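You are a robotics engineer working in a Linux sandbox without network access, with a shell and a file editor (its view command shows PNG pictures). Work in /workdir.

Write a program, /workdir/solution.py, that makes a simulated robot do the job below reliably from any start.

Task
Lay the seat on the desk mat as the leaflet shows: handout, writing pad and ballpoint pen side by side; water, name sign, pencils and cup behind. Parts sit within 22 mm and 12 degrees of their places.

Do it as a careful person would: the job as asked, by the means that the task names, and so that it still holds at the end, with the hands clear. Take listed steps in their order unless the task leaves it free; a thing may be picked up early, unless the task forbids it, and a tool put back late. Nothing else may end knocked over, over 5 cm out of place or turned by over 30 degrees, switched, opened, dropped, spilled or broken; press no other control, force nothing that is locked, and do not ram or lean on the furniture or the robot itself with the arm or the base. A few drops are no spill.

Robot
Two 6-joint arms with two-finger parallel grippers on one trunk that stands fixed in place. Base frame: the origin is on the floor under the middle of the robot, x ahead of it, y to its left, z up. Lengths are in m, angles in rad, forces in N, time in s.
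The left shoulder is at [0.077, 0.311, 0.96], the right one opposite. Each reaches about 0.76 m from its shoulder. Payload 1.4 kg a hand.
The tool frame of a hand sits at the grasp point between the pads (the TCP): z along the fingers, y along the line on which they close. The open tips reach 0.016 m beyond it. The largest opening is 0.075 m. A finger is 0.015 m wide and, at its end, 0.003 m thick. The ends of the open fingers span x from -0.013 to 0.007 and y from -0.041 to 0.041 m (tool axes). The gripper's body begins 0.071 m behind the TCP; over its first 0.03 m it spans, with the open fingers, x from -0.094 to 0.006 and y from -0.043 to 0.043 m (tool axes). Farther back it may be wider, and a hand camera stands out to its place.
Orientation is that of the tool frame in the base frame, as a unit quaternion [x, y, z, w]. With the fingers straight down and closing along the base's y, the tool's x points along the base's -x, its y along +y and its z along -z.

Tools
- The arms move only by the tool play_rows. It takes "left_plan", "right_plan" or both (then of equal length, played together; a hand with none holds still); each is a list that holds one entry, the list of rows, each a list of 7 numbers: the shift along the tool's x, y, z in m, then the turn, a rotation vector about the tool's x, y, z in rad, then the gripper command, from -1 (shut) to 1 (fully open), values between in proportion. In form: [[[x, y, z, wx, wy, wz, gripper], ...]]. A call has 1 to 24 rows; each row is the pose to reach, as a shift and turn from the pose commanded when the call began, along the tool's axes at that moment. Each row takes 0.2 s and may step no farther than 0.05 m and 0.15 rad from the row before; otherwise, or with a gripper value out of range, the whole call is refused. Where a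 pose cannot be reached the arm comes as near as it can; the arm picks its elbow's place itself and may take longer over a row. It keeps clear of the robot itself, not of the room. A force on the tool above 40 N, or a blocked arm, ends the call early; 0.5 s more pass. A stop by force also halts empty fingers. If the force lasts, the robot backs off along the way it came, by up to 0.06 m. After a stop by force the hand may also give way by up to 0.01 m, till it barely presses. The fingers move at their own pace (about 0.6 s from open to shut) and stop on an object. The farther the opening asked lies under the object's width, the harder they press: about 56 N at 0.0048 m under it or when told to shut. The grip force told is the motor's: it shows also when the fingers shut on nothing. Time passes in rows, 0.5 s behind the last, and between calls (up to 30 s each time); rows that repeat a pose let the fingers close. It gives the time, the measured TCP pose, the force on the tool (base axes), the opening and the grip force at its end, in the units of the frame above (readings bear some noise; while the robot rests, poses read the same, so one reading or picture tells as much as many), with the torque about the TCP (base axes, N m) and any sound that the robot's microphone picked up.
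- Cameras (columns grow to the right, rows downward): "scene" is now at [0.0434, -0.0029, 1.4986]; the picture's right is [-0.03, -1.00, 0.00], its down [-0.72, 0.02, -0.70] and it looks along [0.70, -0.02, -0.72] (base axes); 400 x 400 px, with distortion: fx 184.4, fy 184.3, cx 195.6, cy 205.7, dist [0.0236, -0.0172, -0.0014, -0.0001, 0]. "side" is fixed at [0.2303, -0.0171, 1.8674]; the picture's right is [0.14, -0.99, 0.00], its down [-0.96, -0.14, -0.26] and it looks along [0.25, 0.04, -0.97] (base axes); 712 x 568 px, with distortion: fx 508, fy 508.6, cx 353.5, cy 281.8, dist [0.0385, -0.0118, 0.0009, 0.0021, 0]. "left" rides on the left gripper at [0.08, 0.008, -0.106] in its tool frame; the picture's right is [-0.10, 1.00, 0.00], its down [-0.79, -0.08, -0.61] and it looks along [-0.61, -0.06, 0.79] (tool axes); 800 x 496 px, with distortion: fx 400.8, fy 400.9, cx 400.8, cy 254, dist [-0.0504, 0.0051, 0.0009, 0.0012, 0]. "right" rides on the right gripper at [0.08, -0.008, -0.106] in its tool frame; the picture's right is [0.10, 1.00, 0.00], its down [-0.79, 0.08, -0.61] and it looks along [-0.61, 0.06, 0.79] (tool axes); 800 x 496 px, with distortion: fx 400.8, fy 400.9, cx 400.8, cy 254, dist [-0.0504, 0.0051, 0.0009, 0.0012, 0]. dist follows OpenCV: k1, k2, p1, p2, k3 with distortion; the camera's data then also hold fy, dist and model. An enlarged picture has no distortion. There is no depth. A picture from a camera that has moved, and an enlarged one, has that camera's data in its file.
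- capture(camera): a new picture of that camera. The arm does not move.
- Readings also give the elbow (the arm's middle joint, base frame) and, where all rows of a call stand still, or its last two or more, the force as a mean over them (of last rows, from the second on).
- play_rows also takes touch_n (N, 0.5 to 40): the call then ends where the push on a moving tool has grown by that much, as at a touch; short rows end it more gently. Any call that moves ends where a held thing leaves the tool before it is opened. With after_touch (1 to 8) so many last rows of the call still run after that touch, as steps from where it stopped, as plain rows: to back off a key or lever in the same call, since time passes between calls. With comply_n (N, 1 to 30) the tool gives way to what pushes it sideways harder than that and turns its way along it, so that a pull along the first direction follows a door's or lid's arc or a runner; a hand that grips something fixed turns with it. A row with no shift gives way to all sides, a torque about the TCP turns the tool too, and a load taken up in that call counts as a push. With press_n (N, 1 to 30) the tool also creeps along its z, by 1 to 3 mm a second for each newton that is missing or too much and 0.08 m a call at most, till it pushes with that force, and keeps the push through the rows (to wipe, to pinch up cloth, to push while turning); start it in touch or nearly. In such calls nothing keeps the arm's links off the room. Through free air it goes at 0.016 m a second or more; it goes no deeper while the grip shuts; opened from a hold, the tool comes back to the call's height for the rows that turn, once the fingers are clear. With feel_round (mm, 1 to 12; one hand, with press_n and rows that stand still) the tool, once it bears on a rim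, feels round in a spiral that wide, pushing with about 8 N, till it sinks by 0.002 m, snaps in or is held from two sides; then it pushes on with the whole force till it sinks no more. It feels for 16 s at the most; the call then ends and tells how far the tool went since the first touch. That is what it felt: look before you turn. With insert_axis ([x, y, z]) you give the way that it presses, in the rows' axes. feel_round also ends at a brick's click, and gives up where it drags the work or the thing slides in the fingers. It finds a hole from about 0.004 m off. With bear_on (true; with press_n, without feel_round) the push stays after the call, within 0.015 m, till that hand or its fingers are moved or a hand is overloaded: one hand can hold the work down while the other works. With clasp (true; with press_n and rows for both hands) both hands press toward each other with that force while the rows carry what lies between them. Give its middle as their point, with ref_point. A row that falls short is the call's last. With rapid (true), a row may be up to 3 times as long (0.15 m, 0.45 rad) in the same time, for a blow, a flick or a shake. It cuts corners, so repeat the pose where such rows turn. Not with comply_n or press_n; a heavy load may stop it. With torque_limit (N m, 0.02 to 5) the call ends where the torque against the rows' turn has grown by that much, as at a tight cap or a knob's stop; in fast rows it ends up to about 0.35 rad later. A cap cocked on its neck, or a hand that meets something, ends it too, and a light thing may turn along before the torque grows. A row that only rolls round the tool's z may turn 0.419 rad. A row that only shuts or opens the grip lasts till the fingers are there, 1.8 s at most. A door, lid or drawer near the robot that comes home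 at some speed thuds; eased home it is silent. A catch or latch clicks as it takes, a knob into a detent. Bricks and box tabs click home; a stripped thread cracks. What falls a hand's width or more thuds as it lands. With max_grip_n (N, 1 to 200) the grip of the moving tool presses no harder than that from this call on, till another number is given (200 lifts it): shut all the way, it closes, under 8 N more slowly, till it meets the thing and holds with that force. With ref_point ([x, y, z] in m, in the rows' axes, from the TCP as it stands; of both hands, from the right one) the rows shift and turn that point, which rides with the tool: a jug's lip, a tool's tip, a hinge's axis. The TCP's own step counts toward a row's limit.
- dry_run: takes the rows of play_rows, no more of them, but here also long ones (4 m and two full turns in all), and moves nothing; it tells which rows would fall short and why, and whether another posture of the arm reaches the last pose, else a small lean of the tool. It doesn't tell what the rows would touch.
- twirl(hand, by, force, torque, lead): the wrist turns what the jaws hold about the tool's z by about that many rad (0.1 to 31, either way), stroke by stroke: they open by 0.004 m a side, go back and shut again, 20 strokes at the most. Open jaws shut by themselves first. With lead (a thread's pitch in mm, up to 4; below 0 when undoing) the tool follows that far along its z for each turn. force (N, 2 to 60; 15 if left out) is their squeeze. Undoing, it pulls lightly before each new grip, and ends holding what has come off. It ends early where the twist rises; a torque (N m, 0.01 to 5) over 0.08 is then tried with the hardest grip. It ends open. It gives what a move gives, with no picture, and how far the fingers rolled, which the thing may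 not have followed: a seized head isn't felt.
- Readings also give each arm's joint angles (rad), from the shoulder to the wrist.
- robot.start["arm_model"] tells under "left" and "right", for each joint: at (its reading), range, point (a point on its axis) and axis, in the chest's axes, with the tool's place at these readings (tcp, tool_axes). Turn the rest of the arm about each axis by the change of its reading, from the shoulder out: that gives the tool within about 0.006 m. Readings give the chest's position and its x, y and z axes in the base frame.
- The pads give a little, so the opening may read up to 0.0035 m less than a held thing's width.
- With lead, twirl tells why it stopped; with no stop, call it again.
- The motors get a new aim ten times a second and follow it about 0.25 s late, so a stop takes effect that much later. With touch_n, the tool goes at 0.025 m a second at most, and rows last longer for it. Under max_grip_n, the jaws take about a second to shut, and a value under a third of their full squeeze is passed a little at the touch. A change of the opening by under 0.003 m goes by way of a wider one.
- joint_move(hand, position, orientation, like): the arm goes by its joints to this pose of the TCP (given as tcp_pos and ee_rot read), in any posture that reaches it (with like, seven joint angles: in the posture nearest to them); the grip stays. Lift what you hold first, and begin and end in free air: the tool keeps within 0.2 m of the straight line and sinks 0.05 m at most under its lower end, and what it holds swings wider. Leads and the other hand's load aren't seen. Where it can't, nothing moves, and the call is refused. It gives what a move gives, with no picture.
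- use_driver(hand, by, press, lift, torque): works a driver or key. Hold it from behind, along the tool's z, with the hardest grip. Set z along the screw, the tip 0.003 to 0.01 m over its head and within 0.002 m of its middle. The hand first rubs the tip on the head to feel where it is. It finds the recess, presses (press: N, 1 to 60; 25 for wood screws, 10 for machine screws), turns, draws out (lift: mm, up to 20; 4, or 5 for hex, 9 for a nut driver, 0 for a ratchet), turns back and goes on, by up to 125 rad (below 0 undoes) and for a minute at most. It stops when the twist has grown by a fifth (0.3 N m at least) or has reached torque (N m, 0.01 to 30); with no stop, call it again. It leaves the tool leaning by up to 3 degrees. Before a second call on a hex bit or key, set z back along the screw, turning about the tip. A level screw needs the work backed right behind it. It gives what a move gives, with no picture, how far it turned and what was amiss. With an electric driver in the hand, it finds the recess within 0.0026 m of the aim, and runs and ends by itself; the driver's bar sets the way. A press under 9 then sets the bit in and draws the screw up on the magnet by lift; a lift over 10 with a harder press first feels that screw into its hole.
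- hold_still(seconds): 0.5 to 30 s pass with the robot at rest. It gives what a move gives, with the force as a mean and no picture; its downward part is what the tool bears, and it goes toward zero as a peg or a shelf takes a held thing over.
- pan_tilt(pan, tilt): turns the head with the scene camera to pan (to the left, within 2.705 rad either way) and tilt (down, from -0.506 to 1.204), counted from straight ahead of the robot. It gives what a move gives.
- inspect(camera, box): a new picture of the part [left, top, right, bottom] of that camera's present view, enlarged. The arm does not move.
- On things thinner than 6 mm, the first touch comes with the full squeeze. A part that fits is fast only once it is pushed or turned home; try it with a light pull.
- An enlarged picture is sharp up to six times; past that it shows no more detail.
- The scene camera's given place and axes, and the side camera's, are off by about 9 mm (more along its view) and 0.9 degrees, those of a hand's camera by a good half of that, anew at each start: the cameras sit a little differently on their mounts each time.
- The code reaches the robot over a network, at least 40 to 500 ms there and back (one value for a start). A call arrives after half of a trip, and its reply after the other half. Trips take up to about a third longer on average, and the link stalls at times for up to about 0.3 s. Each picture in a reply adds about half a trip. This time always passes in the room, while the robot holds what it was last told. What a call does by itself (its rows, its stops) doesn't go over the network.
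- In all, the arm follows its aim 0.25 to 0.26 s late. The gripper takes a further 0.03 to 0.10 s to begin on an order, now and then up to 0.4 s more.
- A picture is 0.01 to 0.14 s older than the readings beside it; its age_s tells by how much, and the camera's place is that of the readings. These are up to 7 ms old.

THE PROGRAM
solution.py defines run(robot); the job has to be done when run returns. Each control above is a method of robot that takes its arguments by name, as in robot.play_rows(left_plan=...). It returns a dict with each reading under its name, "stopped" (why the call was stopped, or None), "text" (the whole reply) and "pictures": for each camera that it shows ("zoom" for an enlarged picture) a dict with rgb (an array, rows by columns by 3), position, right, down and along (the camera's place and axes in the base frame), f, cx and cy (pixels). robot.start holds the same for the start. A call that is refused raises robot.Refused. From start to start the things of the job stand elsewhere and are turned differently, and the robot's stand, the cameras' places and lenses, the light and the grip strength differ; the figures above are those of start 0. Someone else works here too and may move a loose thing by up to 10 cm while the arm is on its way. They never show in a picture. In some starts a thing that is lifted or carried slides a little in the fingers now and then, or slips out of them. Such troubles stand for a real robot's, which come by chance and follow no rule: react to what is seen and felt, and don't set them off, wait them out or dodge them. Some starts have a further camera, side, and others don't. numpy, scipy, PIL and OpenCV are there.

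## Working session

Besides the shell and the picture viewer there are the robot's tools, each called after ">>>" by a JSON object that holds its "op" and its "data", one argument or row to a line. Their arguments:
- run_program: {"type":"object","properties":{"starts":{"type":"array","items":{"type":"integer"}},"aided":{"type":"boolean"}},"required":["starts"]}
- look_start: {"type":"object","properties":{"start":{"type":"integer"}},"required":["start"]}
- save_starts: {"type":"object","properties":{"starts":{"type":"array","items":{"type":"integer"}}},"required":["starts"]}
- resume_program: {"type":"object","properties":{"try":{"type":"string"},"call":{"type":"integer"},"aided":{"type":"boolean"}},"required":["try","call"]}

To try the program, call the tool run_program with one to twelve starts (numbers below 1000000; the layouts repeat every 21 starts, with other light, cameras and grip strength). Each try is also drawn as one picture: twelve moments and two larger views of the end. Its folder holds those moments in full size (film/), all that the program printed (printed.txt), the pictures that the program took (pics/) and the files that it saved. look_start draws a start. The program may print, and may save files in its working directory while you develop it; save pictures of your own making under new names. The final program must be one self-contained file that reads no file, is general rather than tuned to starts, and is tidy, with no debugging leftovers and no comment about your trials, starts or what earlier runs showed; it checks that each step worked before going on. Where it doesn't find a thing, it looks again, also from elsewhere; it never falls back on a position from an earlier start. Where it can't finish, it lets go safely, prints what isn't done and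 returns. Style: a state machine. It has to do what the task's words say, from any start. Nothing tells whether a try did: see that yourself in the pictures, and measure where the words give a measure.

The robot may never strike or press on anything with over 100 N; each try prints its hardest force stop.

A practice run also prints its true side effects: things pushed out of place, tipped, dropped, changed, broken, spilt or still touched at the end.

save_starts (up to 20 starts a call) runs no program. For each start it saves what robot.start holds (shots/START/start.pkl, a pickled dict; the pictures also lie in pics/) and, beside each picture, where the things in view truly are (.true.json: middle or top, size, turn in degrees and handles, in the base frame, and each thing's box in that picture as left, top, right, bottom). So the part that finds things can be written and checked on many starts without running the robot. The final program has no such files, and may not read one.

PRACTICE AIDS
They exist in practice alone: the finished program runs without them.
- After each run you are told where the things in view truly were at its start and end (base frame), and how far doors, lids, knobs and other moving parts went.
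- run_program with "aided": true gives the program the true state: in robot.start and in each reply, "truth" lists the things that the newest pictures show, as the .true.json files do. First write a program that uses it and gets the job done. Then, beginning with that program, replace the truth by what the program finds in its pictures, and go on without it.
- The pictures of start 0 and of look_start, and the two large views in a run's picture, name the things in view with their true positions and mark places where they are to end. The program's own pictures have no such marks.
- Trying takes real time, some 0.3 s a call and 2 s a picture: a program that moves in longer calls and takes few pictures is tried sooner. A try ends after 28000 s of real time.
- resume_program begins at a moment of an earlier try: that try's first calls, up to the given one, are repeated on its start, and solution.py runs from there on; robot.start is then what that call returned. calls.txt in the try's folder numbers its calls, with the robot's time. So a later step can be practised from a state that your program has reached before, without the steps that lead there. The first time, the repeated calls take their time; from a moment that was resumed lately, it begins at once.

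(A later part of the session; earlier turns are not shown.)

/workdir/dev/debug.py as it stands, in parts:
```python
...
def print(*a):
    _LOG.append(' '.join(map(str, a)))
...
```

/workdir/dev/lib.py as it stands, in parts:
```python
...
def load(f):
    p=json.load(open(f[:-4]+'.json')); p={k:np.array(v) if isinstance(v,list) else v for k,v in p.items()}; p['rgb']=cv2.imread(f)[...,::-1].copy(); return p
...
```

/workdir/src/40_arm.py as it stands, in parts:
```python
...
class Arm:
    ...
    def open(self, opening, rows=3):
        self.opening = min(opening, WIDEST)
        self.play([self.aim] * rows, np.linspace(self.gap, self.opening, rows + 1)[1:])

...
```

```bash
cd /workdir && for r in 015_start63 015_start64 015_start66 015_start73; do echo == $r; grep -A1 -E ' (pick|push) ' runs/$r/log.txt | grep -v '^--' | paste - - | awk '{$1="";$2="";print}' | sed 's/\[[^]]*\]>\[[^]]*\]//' | cut -c1-150; done
```

```text
== 015_start63
  pick sign foot left h-90t20>h-0t20 ASIDE  #101 sight FOOT 98/93/100 0 -1 0 0 0 0
  1.2 0.2 0.8 #106 t158 carry gap 35.6
  pick pencil block right h-33t5>h-75t5 ASIDE  #129 sight BLOCK 100/91/100 -1 0 1 0 0 0
  0.0 -0.5 2.1 #134 t197 carry gap 29.4
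  pick cup holder left h81t0>h0t0 ASIDE  #158 sight HOLDER 89/84/100 0 -1 -2 0 0 0
  -0.7 -0.3 2.6 #163 t235 carry gap 66.8
  pick handout right h-2t10>h-0t65 PLACE  #186 sight HANDOUT 87/92/44 -2 -1 0 0 0 0
  -0.7 1.3 2.0 #191 t268 carry gap 3.5
  pick pad right h-2t10>h-0t65 PLACE  #216 sight PAD 64/93/42 1 -10 0 0 0 0
  -0.5 0.0 0.5 #221 t313 carry gap 5.6
  pick pen left h4t35>h-0t35 PLACE  #245 sight PEN 98/80/97 2 1 -1 0 0 0
  -0.4 0.2 0.5 #250 t352 carry gap 10.1
  pick sign foot left h0t25>h-80t30 PLACE  #273 sight FOOT 99/86/80 2 -1 1 0 0 0
  0.1 -0.6 1.6 #278 t388 carry gap 35.8
  pick name plate right h-2t50>h90t50 AIR  #301 sight PLATE 76/84/46 -2 -8 0 0 0 0
  -0.1 0.4 1.1 #306 t422 carry gap 2.4
  pick name plate left h-90t70>h-80t70 PLACE  #312 sight PLATE 94/90/55 0 4 0 0 0 0
  0.1 -0.0 0.2 #320 t452 carry gap 2.3
  push sign foot left h-0t46  from [99.5 58. 3. -0.1 -0.1 99.7] #352 sight FOOT 96/71/55 1 -1 0 0 0 0
  1.7 -0.3 2.0 #368 t502 pick bottle right h-15t50>h15t50 ASIDE 
  BOTTLE 76/90/36 -2 5 0 0 0 0 lag pick -0.5 0.3 1.2
  carry gap 29.4 #396 t536 pick bottle left h-30t60>h-0t60 PLACE 
  BOTTLE 94/73/36 -1 -1 0 0 0 0 lag pick 0.4 0.1 0.8
  carry gap 29.4 #424 t572 pick pencil block right h17t55>h-0t55 PLACE 
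  BLOCK 98/94/100 -2 5 2 0 0 -1 lag pick -1.1 -0.2 0.9
  carry gap 55.6 #453 t610 pick first pencil right h23t52>h29t55 PLACE 
  PENCIL 86/89/56 4 15 1 0 0 0 lag pick 1.0 -0.0 -0.3
  carry gap 6.7 #557 t770 pick pencil block right h35t48>h-0t55 PLACE 
  BLOCK 100/91/98 1 0 1 0 0 0 lag pick 0.4 1.4 1.8
  carry gap 55.3 #585 t805 pick first pencil right h28t59>h30t55 PLACE 
  PENCIL 96/85/73 1 -3 0 0 0 -1 lag pick -0.4 0.7 -0.3
  carry gap 6.4 #634 t875 pick second pencil right h-27t5>h30t85 PLACE 
  PENCIL 100/94/62 -4 2 0 0 0 0 lag pick 0.2 0.2 2.3
  carry gap 6.3 #672 t929 pick cup holder left h3t3>h-105t0 ASIDE 
  HOLDER 78/91/87 4 0 -1 0 0 0 lag pick -0.7 -0.4 1.3
  carry gap 66.2 #701 t967 pick cup holder right h44t45>h30t45 PLACE 
  HOLDER 86/60/100 0 0 -3 0 0 0 lag pick 0.6 0.3 1.0
  carry gap 67.1 #729 t1004 pick cup left h69t74>h-1t70 PLACE 
  CUP 99/84/86 0 5 1 0 0 -1 lag pick -0.5 -0.8 1.5
  carry gap 58.2
== 015_start64
  pick pencil block left h-90t35>h60t35 ASIDE  #102 sight BLOCK 100/90/100 -1 1 2 0 0 0
  -0.6 0.1 0.8 #107 t158 carry gap 29.6
  pick cup holder right h64t45>h-30t45 ASIDE  #132 sight HOLDER 86/87/98 -2 1 0 0 0 0
  0.7 0.5 1.1 #137 t199 carry gap 66.2
  pick handout right h6t0>h-0t65 PLACE  #161 sight HANDOUT 85/92/44 -2 -2 0 0 0 0
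  0.4 -0.3 0.8 #166 t236 carry gap 3.7
  pick pad right h6t0>h-0t65 PLACE  #190 sight PAD 96/93/46 -2 -1 0 0 0 0
  1.2 0.8 1.3 #195 t275 carry gap 5.4
  pick pen left h2t35>h-0t35 PLACE  #219 sight PEN 98/81/98 4 2 -1 0 0 0
  -0.2 1.0 0.6 #224 t314 carry gap 10.0
  pick sign foot left h4t45>h-90t45 PLACE  #248 sight FOOT 98/90/100 2 0 2 0 0 0
  -1.7 1.1 -0.1 #253 t352 carry gap 35.6
  pick name plate right h6t30>h90t30 AIR  #276 sight PLATE 92/53/61 -6 0 0 0 0 0
  0.4 0.7 1.1 #281 t388 carry gap 2.4
  pick name plate left h-90t60>h-90t60 PLACE  #286 sight PLATE 100/62/73 -1 2 0 0 0 0
  0.3 0.3 0.9 #294 t416 carry gap 2.1
  pick bottle left h-45t50>h-15t50 PLACE  #327 sight BOTTLE 87/90/40 0 2 -1 0 0 0
  -0.9 -0.0 0.1 #332 t462 carry gap 29.9
  pick cup right h88t56>h-15t55 ASIDE  #356 sight CUP 100/80/88 0 6 -1 -1 0 0
  0.5 -0.1 1.8 #361 t503 carry gap 61.5
  pick pencil block left h-30t50>h-0t50 PLACE  #408 sight BLOCK 97/88/100 2 1 2 0 0 0
  -0.5 0.1 0.7 #413 t561 carry gap 55.7
  pick first pencil right h36t54>h30t55 PLACE  #438 sight PENCIL 96/93/70 -1 7 1 0 0 0
  -0.1 0.3 0.1 #443 t601 carry gap 6.4
  pick second pencil right h-69t55>h75t55 PLACE  #477 sight PENCIL 98/91/77 -5 4 0 0 0 0
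  -0.4 0.2 0.4 #482 t660 carry gap 6.2
  pick cup holder right h-33t40>h60t40 PLACE  #516 sight HOLDER 95/82/100 -5 6 -2 0 0 0
  -1.1 1.2 0.2 #521 t714 carry gap 66.4
  pick cup right h-45t35>h78t35 PLACE  #544 sight CUP 99/80/94 -5 7 -3 0 0 0
  -0.1 -0.2 1.0 #549 t745 carry gap 61.7
== 015_start66
  pick sign foot left h-77t10>h-0t10 ASIDE  #97 sight FOOT 100/93/100 -1 -1 0 0 0 0
  0.3 0.0 1.0 #102 t169 carry gap 35.7
  pick handout right h1t10>h-0t65 PLACE  #123 sight HANDOUT 88/92/46 -3 3 0 0 0 0
  -0.1 -0.3 2.0 #128 t208 carry gap 3.7
  pick pad right h1t10>h-0t65 PLACE  #150 sight PAD 89/93/48 -2 4 0 0 0 0
  -0.1 -0.2 1.2 #155 t252 carry gap 5.5
  pick pen left h-4t15>h-15t15 ASIDE  #177 sight PEN 97/86/100 1 1 -1 0 0 0
  0.2 1.0 1.6 #182 t297 carry gap 10.3
  pick pen right h-14t0>h-0t0 PLACE  #203 sight PEN 92/89/100 -3 -3 1 0 0 0
  0.4 0.1 1.7 #208 t337 carry gap 10.1
  pick sign foot left h-0t20>h-96t27 PLACE  #229 sight FOOT 99/91/81 2 -2 -1 0 0 0
  -0.2 -0.6 1.7 #234 t373 carry gap 35.7
  push sign foot left h-61t48  from [112. 57.7 3. -0.1 -0.1 83.6] #256 sight FOOT 95/81/100 -3 1 1 0 0 0
  0.0 1.1 0.1 #271 t426 pick cup holder left h-5t46>h-30t50 ASIDE 
  HOLDER 94/75/100 3 2 -1 0 0 0 lag pick 0.2 -1.0 1.8
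  carry gap 66.8 #298 t468 pick name plate right h1t50>h90t50 AIR 
  PLATE 78/87/48 -3 -5 0 0 0 0 lag pick -0.6 -0.1 0.1
  carry gap 2.0 #308 t495 pick name plate left h-91t60>h-77t59 PLACE 
  PLATE 83/90/52 0 -2 0 0 0 0 lag pick -0.8 -0.0 1.8
  carry gap 2.2 #340 t542 push sign foot left h-0t48  from [ 88.4 44. 5.1 -0.8 -2.6 103.2]
  FOOT 100/72/53 0 0 -1 0 0 -1 lag push 1.0 -1.0 2.9
  push sign foot left h-0t44  from [125.9 43.6 3. -0. -0.1 89.6] #360 sight FOOT 89/72/62 1 0 -2 0 0 0
  -0.5 0.9 0.8 #384 t594 pick bottle left h-30t80>h-15t80 PLACE 
  BOTTLE 92/83/40 0 4 1 0 0 0 lag pick 0.0 -0.0 2.7
  carry gap 29.5 #411 t644 pick cup holder right h28t10>h-15t10 ASIDE 
  HOLDER 88/83/84 1 -2 0 0 0 0 lag pick -1.6 -0.4 1.4
  carry gap 65.6 #437 t682 pick pencil block left h-67t50>h-0t50 PLACE 
  BLOCK 97/91/100 -1 4 0 0 0 0 lag pick 0.5 1.2 0.4
  carry gap 55.5 #464 t727 pick first pencil right h-89t54>h28t55 PLACE 
  PENCIL 97/93/75 -6 1 0 0 0 0 lag pick 0.8 1.1 0.1
  carry gap 6.1 #512 t810 pick second pencil right h31t60>h-16t60 PLACE 
  PENCIL 100/94/79 0 6 0 0 0 -1 lag pick -0.2 0.2 0.1
  carry gap 6.3 #552 t883 pick cup holder right h-45t40>h60t40 PLACE 
  HOLDER 93/80/100 -6 5 -1 0 0 0 lag pick -0.7 0.0 -0.0
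  carry gap 66.5 #578 t921 pick cup left h-45t70>h-0t70 PLACE 
  CUP 100/88/83 -4 5 -2 0 0 0 lag pick -0.1 -0.3 0.2
  carry gap 58.6
== 015_start73
  pick cup holder right h85t50>h-75t50 ASIDE  #96 sight HOLDER 98/81/99 2 4 -1 0 0 0
  0.0 0.8 -0.0 #101 t160 carry gap 65.9
  pick handout right h-1t10>h-0t65 PLACE  #123 sight HANDOUT 87/92/79 -1 -2 0 0 0 0
  -0.2 0.3 0.6 #128 t200 carry gap 3.8
  pick pad right h-1t10>h-0t65 PLACE  #151 sight PAD 84/93/83 -2 7 0 0 0 0
  0.2 0.5 1.4 #156 t244 carry gap 5.6
  pick pen left h2t40>h-0t40 PLACE  #178 sight PEN 98/81/100 1 2 -1 0 0 0
  -1.7 -0.3 -0.1 #183 t284 carry gap 9.9
  push sign foot left h-46t54  from [166.5 77.3 2.6 5.3 4.9 94.4] #205 sight FOOT 92/83/100 0 2 0 0 0 0
  -0.3 0.9 -1.2 #220 t337 push sign foot left h-31t48  from [146.7 55. 3. 0.1 0. 114. ]
  FOOT 96/58/100 -1 1 0 0 0 0 lag push 0.0 0.9 2.1
  pick sign foot left h-44t45>h-80t46 PLACE  #240 sight FOOT 93/46/100 -1 0 0 0 0 0
  0.3 -0.4 1.5 #245 t386 carry gap 35.4
  pick name plate right h-1t50>h90t50 AIR  #266 sight PLATE 74/61/79 -2 1 0 0 0 0
  -1.5 -0.1 -0.2 #271 t422 carry gap 2.2
  pick name plate left h-90t70>h-79t70 PLACE  #277 sight PLATE 94/90/57 -1 -1 0 0 0 0
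  -0.1 0.3 1.6 #285 t453 carry gap 2.4
  push sign foot left h-0t46  from [104. 57.4 3. -0.1 -0.1 100.8] #311 sight FOOT 94/71/61 2 0 0 0 0 0
  0.3 0.5 1.9 #325 t503 pick bottle left h-30t87>h15t90 PLACE 
  BOTTLE 83/93/38 -1 5 1 0 0 0 lag pick -0.1 -0.1 1.3
  carry gap 29.7 #353 t548 pick pencil block right h-24t50>h-0t50 PLACE 
  BLOCK 97/88/100 -3 3 0 0 0 0 lag pick -1.3 0.8 -1.1
  carry gap 55.6 #401 t612 pick pencil block right h-31t50>h-0t50 PLACE 
  BLOCK 99/89/100 -4 4 1 0 0 0 lag pick -0.3 -0.4 -0.1
  carry gap 55.3 #428 t655 pick first pencil right h44t55>h30t55 PLACE 
  PENCIL 100/94/77 2 3 0 0 0 -1 lag pick -0.2 0.7 1.0
  carry gap 6.4 #465 t717 pick second pencil right h29t55>h30t55 PLACE 
  PENCIL 99/94/77 1 3 0 0 0 -1 lag pick -0.7 -0.5 0.6
  carry gap 6.6 #501 t773 pick cup holder right h45t40>h30t40 PLACE 
  HOLDER 13/5/100 7 11 0 0 0 0 #520 t794 pick cup holder right h44t40>h30t40 PLACE 
  HOLDER 74/69/100 -2 3 -2 0 0 0 lag pick 1.0 1.1 2.0
  carry gap 67.2 #546 t831 pick cup left h15t20>h-30t20 ASIDE 
  CUP 72/71/100 2 0 -1 0 0 0 lag pick 0.3 0.8 -0.0
  carry gap 61.3 #572 t864 pick cup right h45t45>h15t45 PLACE 
  CUP 98/82/86 1 4 -3 0 0 0 lag pick -0.1 -0.0 0.3
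  carry gap 58.5
```

```bash
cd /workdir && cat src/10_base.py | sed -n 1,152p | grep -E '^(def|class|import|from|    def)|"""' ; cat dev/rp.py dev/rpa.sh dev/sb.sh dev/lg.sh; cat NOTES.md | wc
```

```text
"""Lay a conference seat on the desk mat, in the order of the leaflet.
"""
import copy
import itertools
from dataclasses import dataclass, replace
from enum import Enum, auto
import cv2
import numpy as np
from scipy.ndimage import maximum_filter1d, uniform_filter1d
from scipy.optimize import least_squares
from scipy.sparse.csgraph import dijkstra
from scipy.spatial import ConvexHull
from scipy.spatial.transform import Rotation
def pose(position=(0, 0, 0), rotation=np.eye(3)):
def turn(axis, angle):
    """Rotation(s) about the axis 'x', 'y' or 'z', as poses."""
def inv(T):
def from_twist(twist):
def to_twist(T):
def carry(T, points):
    """Points (n, 3) or one point, moved by the pose(s) T."""
def norm(v):
def unit(v):
def raised(T, height):
def yaw_of(T, axis=0):
def apart(A, B):
    """Distance and angle between poses."""
def between(A, B, fractions):
def grid(*axes):
class Solid:
    """A convex body, given by its corners."""
    def __init__(self, corners, colour=None, planes=None):
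    def at(self, T, grown=0.0):
    def distance(self, points):
    def hides(self, points, eye):
        """Whether the body lies between each point and the eye."""
def box(x, y, z, colour=None):
def ring(radius, z, sides=32):
def turned(profile, colour=None, sides=32):
    """The convex body of revolution about z through the (radius, z) pairs."""
def clearance(centres, radii, solids, limit=0.03):
    """Least distance, up to the limit, from each set of balls (..., n, 3) to the solids."""
"""replay a run with ITS OWN solution.py; dumps every logged fit + surveys to /tmp/fits/<run>/ for offline study"""
import glob,json,pickle,sys,os,io,contextlib,cv2,numpy as np
def pics(d):
    fs=sorted(glob.glob(d+'/pics/*.png'),key=lambda f:int(os.path.basename(f).split('_')[0]))
    return [f for f in fs if not os.path.basename(f).startswith('000')]
class Replay:
    replay=True
    class Refused(Exception): pass
    def __init__(s,d):
        s.log=pickle.load(open(d+'/record.pkl','rb')); s.i=1; s.files=iter(pics(d)); s.start=s.log[0][2]
        for k,p in s.start['pictures'].items(): p['rgb']=cv2.imread(f'{d}/pics/000_{k}.png')[...,::-1].copy()
    def __getattr__(s,name):
        def call(**kw):
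            n,k,r=s.log[s.i]; assert n==name,('diverged',s.i,n,name); s.i+=1
            if isinstance(r,str): raise s.Refused(r)
            return dict(r,pictures={c:dict(p,rgb=cv2.imread(next(s.files))[...,::-1].copy()) for c,p in r['pictures'].items()})
        return call
if __name__=='__main__':
  for run in sys.argv[1:]:
    d='/workdir/runs/'+run; out='/tmp/fits/'+run; os.system(f'rm -rf {out}; mkdir -p {out}')
    G={'__name__':'__main__'}; exec(compile(open(d+'/solution.py').read(),'solution.py','exec'),G); R=Replay(d); cnt=[0]
    def pv(v): return dict(vars(v),image=v.image.astype(np.float16),blockers=[vars(b) for b in v.blockers])
    def state():
        J=G['_R'][1]
        return dict(things={t.name:(t.pose,None if not t.berth else (t.seats+t.stock).index(t.berth)) for t in J.world.things},stand=J.eyes.stand,bare=J.world.bare_spots,
                    arms=[{k:v for k,v in vars(a).items() if k not in('robot',)} for a in J.arms])
    def dump(kind,**k): cnt[0]+=1; pickle.dump(dict(k,**state()),open(f'{out}/{R.i:04d}_{cnt[0]:03d}_{kind}.pkl','wb'))
    G['_HOOK'][0]=lambda who,shape,T,views,others,frame,search,sigma,fit: dump(f'{who}_{G["_SHAPES"].get(id(shape))}',shape=G['_SHAPES'].get(id(shape)),T=T,views=[pv(v) for v in views],others=[vars(o) for o in others],frame=frame,search=search,sigma=sigma,pose=fit.pose)
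    sv=G['World'].survey
    def survey(self,view,*a): dump('survey',views=[pv(view)]); return sv(self,view,*a)
    G['World'].survey=survey
    buf=io.StringIO()
    with contextlib.redirect_stdout(buf): G['run'](R)
    print(run,R.i,'of',len(R.log),'same' if buf.getvalue().strip()==open(d+('/log.txt' if os.path.exists(d+'/log.txt') else '/printed.txt')).read().strip() else buf.getvalue()[-200:])
cd /workdir; export OMP_NUM_THREADS=1; for a in "$@"; do ls runs | grep "^$a"; done | xargs -P2 -n1 python dev/rp.py
# setbacks per run: sb.sh 015
for d in /workdir/runs/$1*; do echo "== ${d##*/}"; awk '/^#.* (pick|push) /{n++; last=$3" "$4" "$5" "$6} /^#/{c=$1} /^[A-Z_]*: /{s=$0; sub(/stopped in row/,"row",s); sub(/ \([a-z]* hand\)/,"",s); sub(/; the commanded.*/,"",s); sub(/\(the readings.*/,"",s); sub(/arm was stopped/,"",s); print c,"n" n,last,"|",s} /Traceback|Error/{print}' $d/log.txt | uniq -f2 -c | sed 's/  */ /g'; done
# lg.sh RUN from to [grep -v pattern]
awk -v a=$2 -v b=$3 '/^ *#/{c=$1; sub("#","",c); c+=0} c>=a&&c<=b' /workdir/runs/$1/log.txt | grep -v "${4:-sight_f}" | sed 's/  */ /g; s/\. / /g; s/\.\]/]/g; s/\[ /[/g' | cut -c1-120
     25     633    4073
```

```bash
cd /workdir && sh dev/sb.sh 014 | cut -c1-170 | awk '/^==/{n=0} n++<6'; sh dev/sb.sh 015 | cut -c1-170 | awk '/^==/{n=0} n++<7'
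```

```text
== 014_start42
 1 #521 n15 pick second pencil right | INSERT: the second pencil does not go into the pencil block
 2 #610 n15 pick second pencil right | INSERT: the second pencil is not to be seen over the pencil block
 6 #687 n15 pick second pencil right | INSERT: the second pencil is not to be seen over the paper sorter
== 014_start44
 1 #156 n3 pick handout right h-6t20>h-0t67 | PICK: the right : row 8: the held thing left the tool
 5 #334 n9 pick name plate right | HAND_OVER: the other hand cannot take the name plate
== 014_start45
 5 #308 n8 pick name plate right | HAND_OVER: the other hand cannot take the name plate
== 014_start51
 3 #452 n15 pick first pencil right | PICK: the fingers missed the first pencil
 1 #523 n18 pick first pencil right | PICK: the right : row 3: the force on the tool passed its limit at 40 N 
 1 #544 n19 pick first pencil right | PICK: the first pencil is no longer where it was
 1 #563 n20 pick first pencil right | PICK: the fingers missed the first pencil
 3 #709 n24 pick cup right h60t52>h2t56 | INSERT: the cup is not to be seen over the cup holder
== 014_start52
 1 #135 n2 pick handout right h-1t10>h-0t65 | CARRY: the right : row 17: the held thing left the tool
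 1 #601 n18 pick cup left h60t70>h-14t70 | CARRY: the cup has left the fingers
== 014_start56
 5 #311 n9 pick name plate right | HAND_OVER: the other hand cannot take the name plate
== 015_start63
 1 #462 n14 pick first pencil right | INSERT: the pencil block is no longer where it was
== 015_start64
 1 #366 n10 pick cup right h88t56>h-15t55 | SET_DOWN: the right : row 6: the held thing left the tool
== 015_start65
 1 #440 n13 pick second pencil right | INSERT: the pencil block is no longer where it was
 3 #474 n13 pick second pencil right | INSERT: the second pencil does not go into the paper sorter
 5 #738 n13 pick second pencil right | INSERT: the second pencil is not to be seen over the paper sorter
== 015_start66
== 015_start68
 9 #421 n13 pick first pencil right | INSERT: the first pencil is not to be seen over the pencil block
== 015_start69
 1 #325 n9 pick bottle left h-15t30>h-30t30 | PICK: the left : row 5: the held thing left the tool
 1 #551 n17 pick sign foot left | PICK: the fingers missed the sign foot
 1 #1106 n34 pick cup right h45t43>h26t40 | INSERT: the right : row 12: the held thing left the tool
 1 #1214 n36 pick cup right h-30t30>h25t35 | INSERT: the right : row 2: the held thing left the tool
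== 015_start71
 1 #165 n3 pick handout right h2t0>h-0t65 | CARRY: the right : row 15: the held thing left the tool
 8 #183 n4 push handout left h-30t40 | PUSH: the fingers came down on something beside the handout
== 015_start73
 1 #365 n12 pick pencil block right | SET_DOWN: the right : row 16: the force on the tool passed its limit at 43 N 
 1 #501 n16 pick cup holder right | PICK: the cup holder is no longer where it was
```

```bash
cd /workdir && sh dev/lg.sh 015_start73 349 372; python dev/g1.py 015_start73 361 366 right; cat dev/g1.py; sh dev/lg.sh 015_start71 150 185;  python dev/g1.py 015_start71 178 184 left
```

```text
#353 t548 choose off [1 0 -0] False
#353 t548 pick pencil block right h-24t50>h-0t50 PLACE [-121 -537 -0]>[115 -75 3]
 #356 sight BLOCK 97/88/100 -3 3 0 0 0 0
 lag pick -1.3 0.8 -1.1
#361 t566 carry gap 55.6
 #365 fit_held BLOCK 87/92/79 0 0 -2 0 -5 0
 #365 fit_held BLOCK 84/91/79 0 0 -3 0 -7 0
#365 t575 set_down 
SET_DOWN: the right arm was stopped: stopped in row 16 (right hand): the force on the tool passed its limit at 43 N (the
#367 t582 recover 
361 play 570.0 [ 653.9 -342.6 1064.2] gap 55.6 23.6 [-7.3, -0.2, -1.3]  
362 play 574.1 [662.6   3.9 813.8] gap 55.6 24.3 [3.8, 2.0, 0.5]  
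363 hold 575.4 [662.4   4.  813.4] gap 55.6 23.7 [-0.1, 0.3, 0.8]  
365 play 578.2 [654.4  -3.2 765.5] gap 55.5 24.3 [-2.0, 1.9, 20.1]  
import pickle,sys,numpy as np
np.set_printoptions(suppress=True,precision=1)
run,a,b,h=sys.argv[1],int(sys.argv[2]),int(sys.argv[3]),sys.argv[4]
L=pickle.load(open(f'runs/{run}/record.pkl','rb'))
for i in range(a,b):
    n,k,r=L[i]
    if isinstance(r,dict) and f'{h}_finger_gap' in r and (n!='play_rows' or f'{h}_plan' in k) and k.get('hand',h)==h:
        print(i,n[:4],r['time'],np.array(r[f'{h}_tcp_pos'])*1e3,'gap',round(r[f'{h}_finger_gap']*1e3,1),r[f'{h}_grasp_force'],r[f'{h}_contact_force'],(r['stopped'] or '')[-60:], r.get('sound',''))
#157 t214 choose off [5 -2 -0] False
#157 t214 pick handout right h2t0>h-0t65 PLACE [-58 -259 82]>[-40 119 34]
 #160 sight HANDOUT 96/92/45 -1 -4 0 0 0 0
 lag pick -0.7 -0.7 0.8
#165 t234 carry gap 3.6
CARRY: the right arm was stopped: stopped in row 15 (right hand): the held thing left the tool; the commanded pose is no
#166 t238 recover 
#183 t247 choose off [105 -212 -0] False
#183 t247 push handout left h-30t40 [82 -188 19]>[61 -60 19] from [64.5 -100.5 3 0 0 -8.6]
183 play 260.1 [531.6 -78.3 825.7] gap 0.0 16.9 [-1.9, 0.9, -1.1]  
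```

```bash
cd /workdir && sh dev/lg.sh 015_start71 184 215 xxx;  python dev/g1.py 015_start71 183 190 left; ls /tmp/fits/015_start71 | head -40 | tail -16; ls runs/015_start71 runs/015_start71/film; python dev/raw.py 2>&1 | tail -1; cat dev/raw.py
```

```text
 #186 sight HANDOUT 91/89/33 -8 -11 0 0 0 0
 lag push -0.7 0.8 10.6
PUSH: the fingers came down on something beside the handout
#187 t264 recover 
#205 t276 push handout left h-30t40 [83 -188 19]>[60 -60 19] from [64.9 -100.7 3 0 0 -8.6]
 #208 sight HANDOUT 91/82/33 -10 -11 0 0 0 0
 lag push 0.7 1.0 11.1
PUSH: the fingers came down on something beside the handout
#209 t291 recover 
183 play 260.1 [531.6 -78.3 825.7] gap 0.0 16.9 [-1.9, 0.9, -1.1]  
184 hold 261.2 [531.5 -78.2 825.3] gap 0.0 16.8 [-1.3, 1.6, 0.9]  
186 play 264.0 [525.3 -84.  784.3] gap 0.0 16.3 [-10.5, 8.6, 17.2]  
187 hold 265.1 [525.3 -84.  784.4] gap 0.0 16.7 [-10.3, 7.9, 16.7]  
188 hold 266.3 [525.5 -84.  784.4] gap 0.0 16.5 [-9.3, 7.3, 16.9]  
189 play 268.5 [525.1 -82.2 832.5] gap 0.0 16.7 [1.4, -1.1, -1.3]  
0296_025_sight_HANDOUT.pkl
0315_026_survey.pkl
0318_027_sight_HANDOUT.pkl
0337_028_survey.pkl
0340_029_sight_HANDOUT.pkl
0359_030_survey.pkl
0371_031_survey.pkl
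0383_032_survey.pkl
0395_033_survey.pkl
0398_034_sight_PEN.pkl
0406_035_fit_held_PEN.pkl
0406_036_fit_held_PEN.pkl
0423_037_survey.pkl
0426_038_sight_FOOT.pkl
0434_039_fit_held_FOOT.pkl
0434_040_fit_held_FOOT.pkl
runs/015_start71:
calls.txt
film
film.png
log.txt
pics
printed.txt
record.pkl
solution.py

runs/015_start71/film:
00_0s.png
01_34s.png
02_64s.png
03_89s.png
04_115s.png
05_152s.png
06_209s.png
07_276s.png
08_350s.png
09_450s.png
10_588s.png
11_694s.png
IndexError: list index out of range
"""raw pictures by call number: raw.py run n1 n2 ..."""
import sys,glob,os,cv2,numpy as np
d='/workdir/runs/'+sys.argv[1]
fs=[f for f in sorted(glob.glob(d+'/pics/*.png'),key=lambda f:int(os.path.basename(f).split('_')[0])) if not os.path.basename(f).startswith('000')]
calls=[int(l.split()[0]) for l in open(d+'/calls.txt') if l.split()[-1] in('capture','inspect')]
W=int(os.environ.get('W',500)); H=W*5//8; ims=[]
for n in map(int,sys.argv[2:]):
    k=max(i for i,c in enumerate(calls) if c<=n); im=cv2.imread(fs[k]); s=min(W/im.shape[1],H/im.shape[0]); im=cv2.resize(im,None,fx=s,fy=s,interpolation=cv2.INTER_AREA)[:H,:W]
    o=np.zeros((H,W,3),'u1'); o[:im.shape[0],:im.shape[1]]=((im/255)**.75*255).astype('u1'); cv2.putText(o,f'{calls[k]} {os.path.basename(fs[k])}',(3,14),0,.5,(255,0,255),1); ims.append(o)
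n=min(1500//W,len(ims)); ims+=[ims[0]*0]*(-len(ims)%n); cv2.imwrite('/workdir/pics/a.png',np.vstack([np.hstack(ims[i:i+n]) for i in range(0,len(ims),n)]))
```

```bash
cd /workdir && W=700 python dev/raw.py 015_start71 185 && python - <<'E'
import cv2,numpy as np
a=cv2.imread('pics/a.png'); b=cv2.imread('runs/015_start71/film/07_276s.png'); c=cv2.imread('runs/015_start71/film/08_350s.png'); print(b.shape)
f=lambda b: cv2.resize(b,(b.shape[1]*a.shape[0]//b.shape[0],a.shape[0]))
cv2.imwrite('pics/a.png',np.hstack([a,f(b)]))
E
```

```text
(400, 640, 3)
```

View /workdir/pics/a.png

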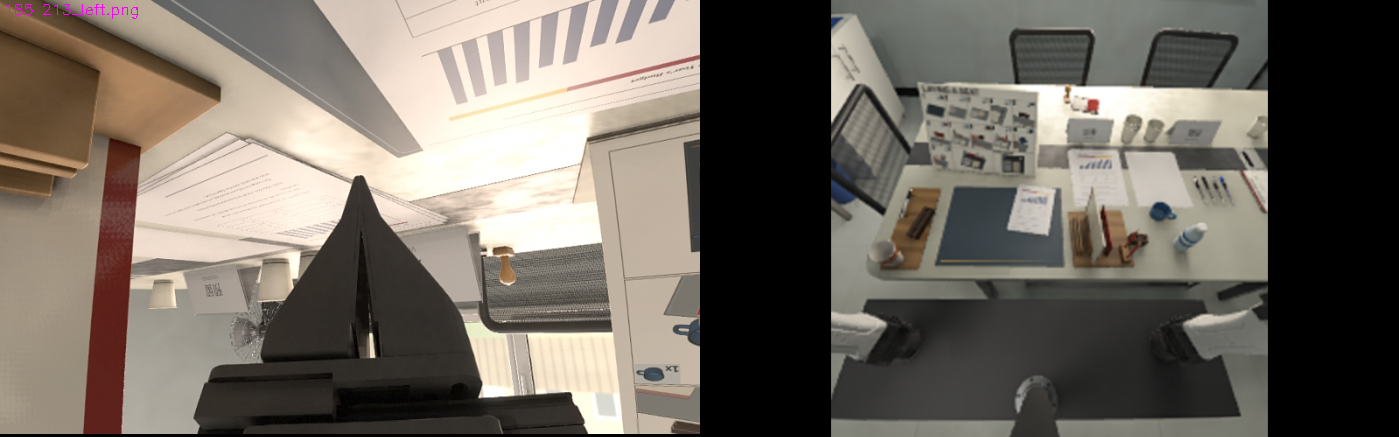

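```bash
cd /workdir && grep -h -B0 'fit_held' runs/015_start{63,64,66,69,73}/log.txt | awk '{k=$1; if(k!=p) print $3,$4,$5,$7,$9; p=k}' | sort -s -k1,1 | awk '{if($1!=p) printf "\n%s: ",$1; p=$1; split($2,a,"/"); printf "%s(%s,%s,%s°) ",a[1],$3,$4,$5}'; echo; python - <<'E'
import pickle,numpy as np
np.set_printoptions(suppress=True,precision=3)
L=pickle.load(open('runs/015_start73/record.pkl','rb'))
for i in (363,365): print(L[i][2]['right_joint angles'])
import glob
for f in sorted(glob.glob('runs/01[45]*/record.pkl')):
    L=pickle.load(open(f,'rb')); print(f[5:16],[(i,h[0]) for i,(n,k,r) in enumerate(L) for h in('left','right') if isinstance(r,dict) and f'{h}_plan' in k and r[f'{h}_joint angles'][3]<0.43])
E
```

```text
(,,°) (,,°) (,,°) (,,°) (,,°) (,,°) (,,°) (,,°) (,,°) (,,°) (,,°) (,,°) (,,°) (,,°) (,,°) (,,°) (,,°) (,,°) (,,°) (,,°) (,,°) (,,°) (,,°) (,,°) (,,°) (,,°) (,,°) (,,°) (,,°) (,,°) (,,°) (,,°) (,,°) (,,°) (,,°) (,,°) (,,°) (,,°) (,,°) (,,°) (,,°) (,,°) (,,°) (,,°) (,,°) (,,°) (,,°) (,,°) (,,°) (,,°) (,,°) (,,°) (,,°) (,,°) (,,°) (,,°) (,,°) (,,°) (,,°) (,,°) (,,°) (,,°) (,,°) (,,°) (,,°) (,,°) (,,°) (,,°) (,,°) (,,°) (,,°) (,,°) (,,°) (,,°) (,,°) (,,°) (,,°) (,,°) (,,°) (,,°) (,,°) (,,°) (,,°) (,,°) (,,°) (,,°) (,,°) (,,°) (,,°) (,,°) (,,°) (,,°) (,,°) (,,°) (,,°) (,,°) (,,°) (,,°) (,,°) (,,°) (,,°) (,,°) (,,°) (,,°) (,,°) (,,°) (,,°) (,,°) (,,°) (,,°) (,,°) 
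BLOCK: 100(0,2,-3°) 100(0,-1,-2°) 91(1,-1,-5°) 92(-2,-1,2°) 100(0,0,0°) 100(0,0,-2°) 93(0,0,0°) 95(1,-1,-1°) 87(0,-2,-5°) 42(2,-1,0°) 100(0,-1,-3°) 
BOTTLE: 86(1,0,-1°) 90(-2,0,2°) 96(-3,1,2°) 94(-1,-1,2°) 95(-1,-1,2°) 85(-1,-1,2°) 86(0,0,2°) 88(0,0,2°) 88(0,-1,3°) 87(-1,0,2°) 87(0,0,2°) 93(-1,0,2°) 94(3,-2,2°) 
CUP: 71(-2,2,1°) 70(1,1,0°) 35(-1,2,2°) 87(0,3,-1°) 73(0,1,1°) 56(-1,1,0°) 70(-1,5,3°) 68(2,0,1°) 68(1,0,0°) 56(0,1,1°) 70(3,-1,0°) 77(-3,6,0°) 77(0,4,1°) 
FOOT: 99(-1,2,0°) 99(2,4,-1°) 95(-1,1,0°) 98(-2,-1,0°) 99(1,0,0°) 97(0,0,0°) 82(0,-1,2°) 97(0,0,0°) 
HANDOUT: 100(-2,1,0°) 100(-2,-2,0°) 99(2,4,0°) 32(0,2,1°) 72(-1,-2,0°) 
HOLDER: 94(0,1,2°) 89(0,-1,3°) 92(1,-1,0°) 93(3,-3,0°) 94(1,0,1°) 91(-2,-1,1°) 77(0,0,3°) 92(2,-1,1°) 97(4,-5,1°) 76(0,2,0°) 97(-2,-2,1°) 91(2,-2,1°) 
PAD: 16(0,0,1°) 83(0,1,1°) 85(2,3,0°) 70(0,0,0°) 70(3,3,0°) 
PEN: 94(-1,1,1°) 93(-1,1,0°) 99(0,1,-1°) 99(2,-1,3°) 99(1,-1,0°) 93(-1,1,0°) 
PENCIL: 98(0,0,1°) 73(2,0,-1°) 78(1,1,-1°) 89(2,2,1°) 98(2,1,0°) 98(2,0,0°) 95(1,1,1°) 100(-1,2,-1°) 57(3,-1,-1°) 97(1,2,0°) 98(0,-1,0°) 89(0,1,0°) 98(0,0,0°) 95(2,2,0°) 97(2,0,0°) 100(2,1,0°) 
PLATE: 58(-2,-4,0°) 99(2,2,0°) 100(-1,0,0°) 100(2,-3,0°) 100(0,4,0°) 99(1,1,0°) 55(-1,-6,0°) 94(-2,0,0°) 99(2,-1,0°) 99(-2,2,0°) 100(4,0,0°) 97(1,2,0°) 76(0,-1,-2°) 100(1,0,-1°) 100(2,-2,0°) 100(0,2,0°) 99(2,-2,0°) 99(2,2,0°) 100(2,-1,0°) 86(-1,0,-1°) 100(0,0,0°) 100(1,-2,0°) 96(0,2,0°) 
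[0.534, 1.319, 0.0, 0.586, 0.398, 1.925, 0.323]
[0.527, 1.456, 0.0, 0.45, 0.49, 1.92, 0.353]
014_start42 []
014_start44 []
014_start45 []
014_start51 []
014_start52 []
014_start56 []
015_start63 []
015_start64 []
015_start65 []
015_start66 []
015_start68 []
015_start69 []
015_start71 []
015_start73 [(366, 'r'), (414, 'r'), (415, 'r')]
```

```bash
cd /workdir && sh dev/lg.sh 015_start69 550 580; for s in FOOT BLOCK HOLDER CUP BOTTLE PEN PENCIL PLATE HANDOUT PAD; do echo -n "$s: "; grep -h -A1 -E ' (pick|push) ' runs/01[45]*/log.txt | grep "sight $s " | awk '{print $4}' | sort -n | head -7 | tr '\n' ' '; echo; done; sh dev/lg.sh 015_start65 432 476 xx; sh dev/lg.sh 015_start69 290 330 | grep -v lag
```

```text
#551 t805 choose off [2 -1 0] False
#551 t805 pick sign foot left h-0t50>h-94t51 PLACE [62 270 5]>[116 55 7]
 #554 sight FOOT 51/76/77 0 -7 0 0 0 0
 lag pick 22.2 0.8 23.0
PICK: the fingers missed the sign foot
#558 t834 recover 
#576 t844 choose off [-112 245 -2] False
#576 t844 pick sign foot left h0t50>h-94t51 PLACE [2 301 5]>[116 55 7]
 #579 sight FOOT 94/71/100 1 2 0 0 0 0
 lag pick 0.0 -0.1 0.4
FOOT: 0.77/0.91/1.00 0.83/0.62/1.00 0.88/0.44/0.98 0.88/0.64/0.98 0.88/0.73/1.00 0.90/0.82/1.00 0.91/0.64/0.61 
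BLOCK: 0.95/0.93/1.00 0.96/0.94/1.00 0.98/0.89/1.00 1.00/0.87/1.00 1.00/0.89/1.00 96/83/100 97/88/100 
HOLDER: 0.68/0.69/1.00 0.69/0.87/1.00 0.70/0.89/1.00 0.72/0.75/1.00 0.80/0.58/0.78 0.81/0.88/0.87 0.85/0.79/1.00 
CUP: 0.52/0.78/0.88 0.67/0.79/0.82 0.80/0.69/1.00 0.89/0.77/1.00 65/77/84 71/73/88 72/71/100 
BOTTLE: 0.62/0.90/0.47 0.70/0.88/0.26 0.79/0.89/0.54 0.81/0.91/0.83 0.84/0.89/0.74 0.88/0.67/0.43 76/90/36 
PEN: 0.91/0.76/1.00 0.92/0.90/0.93 0.94/0.77/1.00 0.94/0.84/0.94 0.94/0.88/0.84 0.97/0.80/0.96 0.97/0.83/0.95 
PENCIL: 0.30/0.57/0.74 0.38/0.86/0.64 0.45/0.84/0.68 0.56/0.80/0.63 0.64/0.83/0.70 0.66/0.90/0.73 0.69/0.84/0.78 
PLATE: 0.65/0.79/0.47 0.65/0.79/0.47 0.69/0.21/0.54 0.70/0.88/0.47 0.71/0.13/0.49 0.72/0.81/0.47 0.76/0.37/0.49 
HANDOUT: 0.77/0.25/0.26 0.80/0.92/0.48 0.83/0.91/0.48 0.85/0.92/0.49 0.86/0.91/0.48 0.86/0.92/0.47 0.88/0.91/0.46 
PAD: 0.75/0.92/0.44 0.83/0.50/0.52 0.86/0.88/0.52 0.88/0.92/0.48 0.88/0.93/0.48 64/93/42 83/93/46 
 #434 sight PENCIL 78/63/66 -7 33 0 0 0 0
 lag pick 0.1 0.7 -0.5
#439 t662 carry gap 6.9
#440 t667 insert 
 #449 sight BLOCK 0/0/0 0 0 0 0 0 0
 #449 sight BLOCK 0/0/0 0 -9 0 0 0 0
 #449 sight BLOCK 59/56/80 8 -2 0 0 0 0
 #449 sight BLOCK 66/55/80 7 -3 0 0 0 0
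 #449 fit_held PENCIL 49/5/46 0 0 0 0 0 -1
 #449 fit_held PENCIL 95/91/42 -4 -1 -12 0 1 0
 #457 sight BLOCK 0/0/0 0 0 0 0 0 0
 #457 sight BLOCK 0/0/0 0 0 0 0 0 0
 #457 sight BLOCK 48/48/83 9 -4 0 0 0 0
 #457 sight BLOCK 60/45/81 12 -1 0 0 0 0
INSERT: the pencil block is no longer where it was
#457 t684 recover 
#473 t695 redirect 
#473 t695 carry gap 6.7
#474 t710 insert 
#297 t448 choose off [-2 0 -0] False
#297 t448 pick bottle left h-15t30>h-15t30 ASIDE [-83 150 7]>[-0 90 7]
 #300 sight BOTTLE 96/91/80 1 0 0 0 0 0
#305 t470 carry gap 29.4
 #308 fit_held BOTTLE 88/84/84 0 0 0 0 2 0
 #308 fit_held BOTTLE 89/84/84 0 0 -1 0 2 0
#308 t474 set_down 
#325 t486 choose off [-1 1 -0] False
#325 t486 pick bottle left h-15t30>h-30t30 ASIDE [-1 91 7]>[-108 90 7]
 #328 sight BOTTLE 94/94/75 1 -1 0 0 0 0
PICK: the left arm was stopped: stopped in row 5 (left hand): the held thing left the tool; the commanded pose is now th
```

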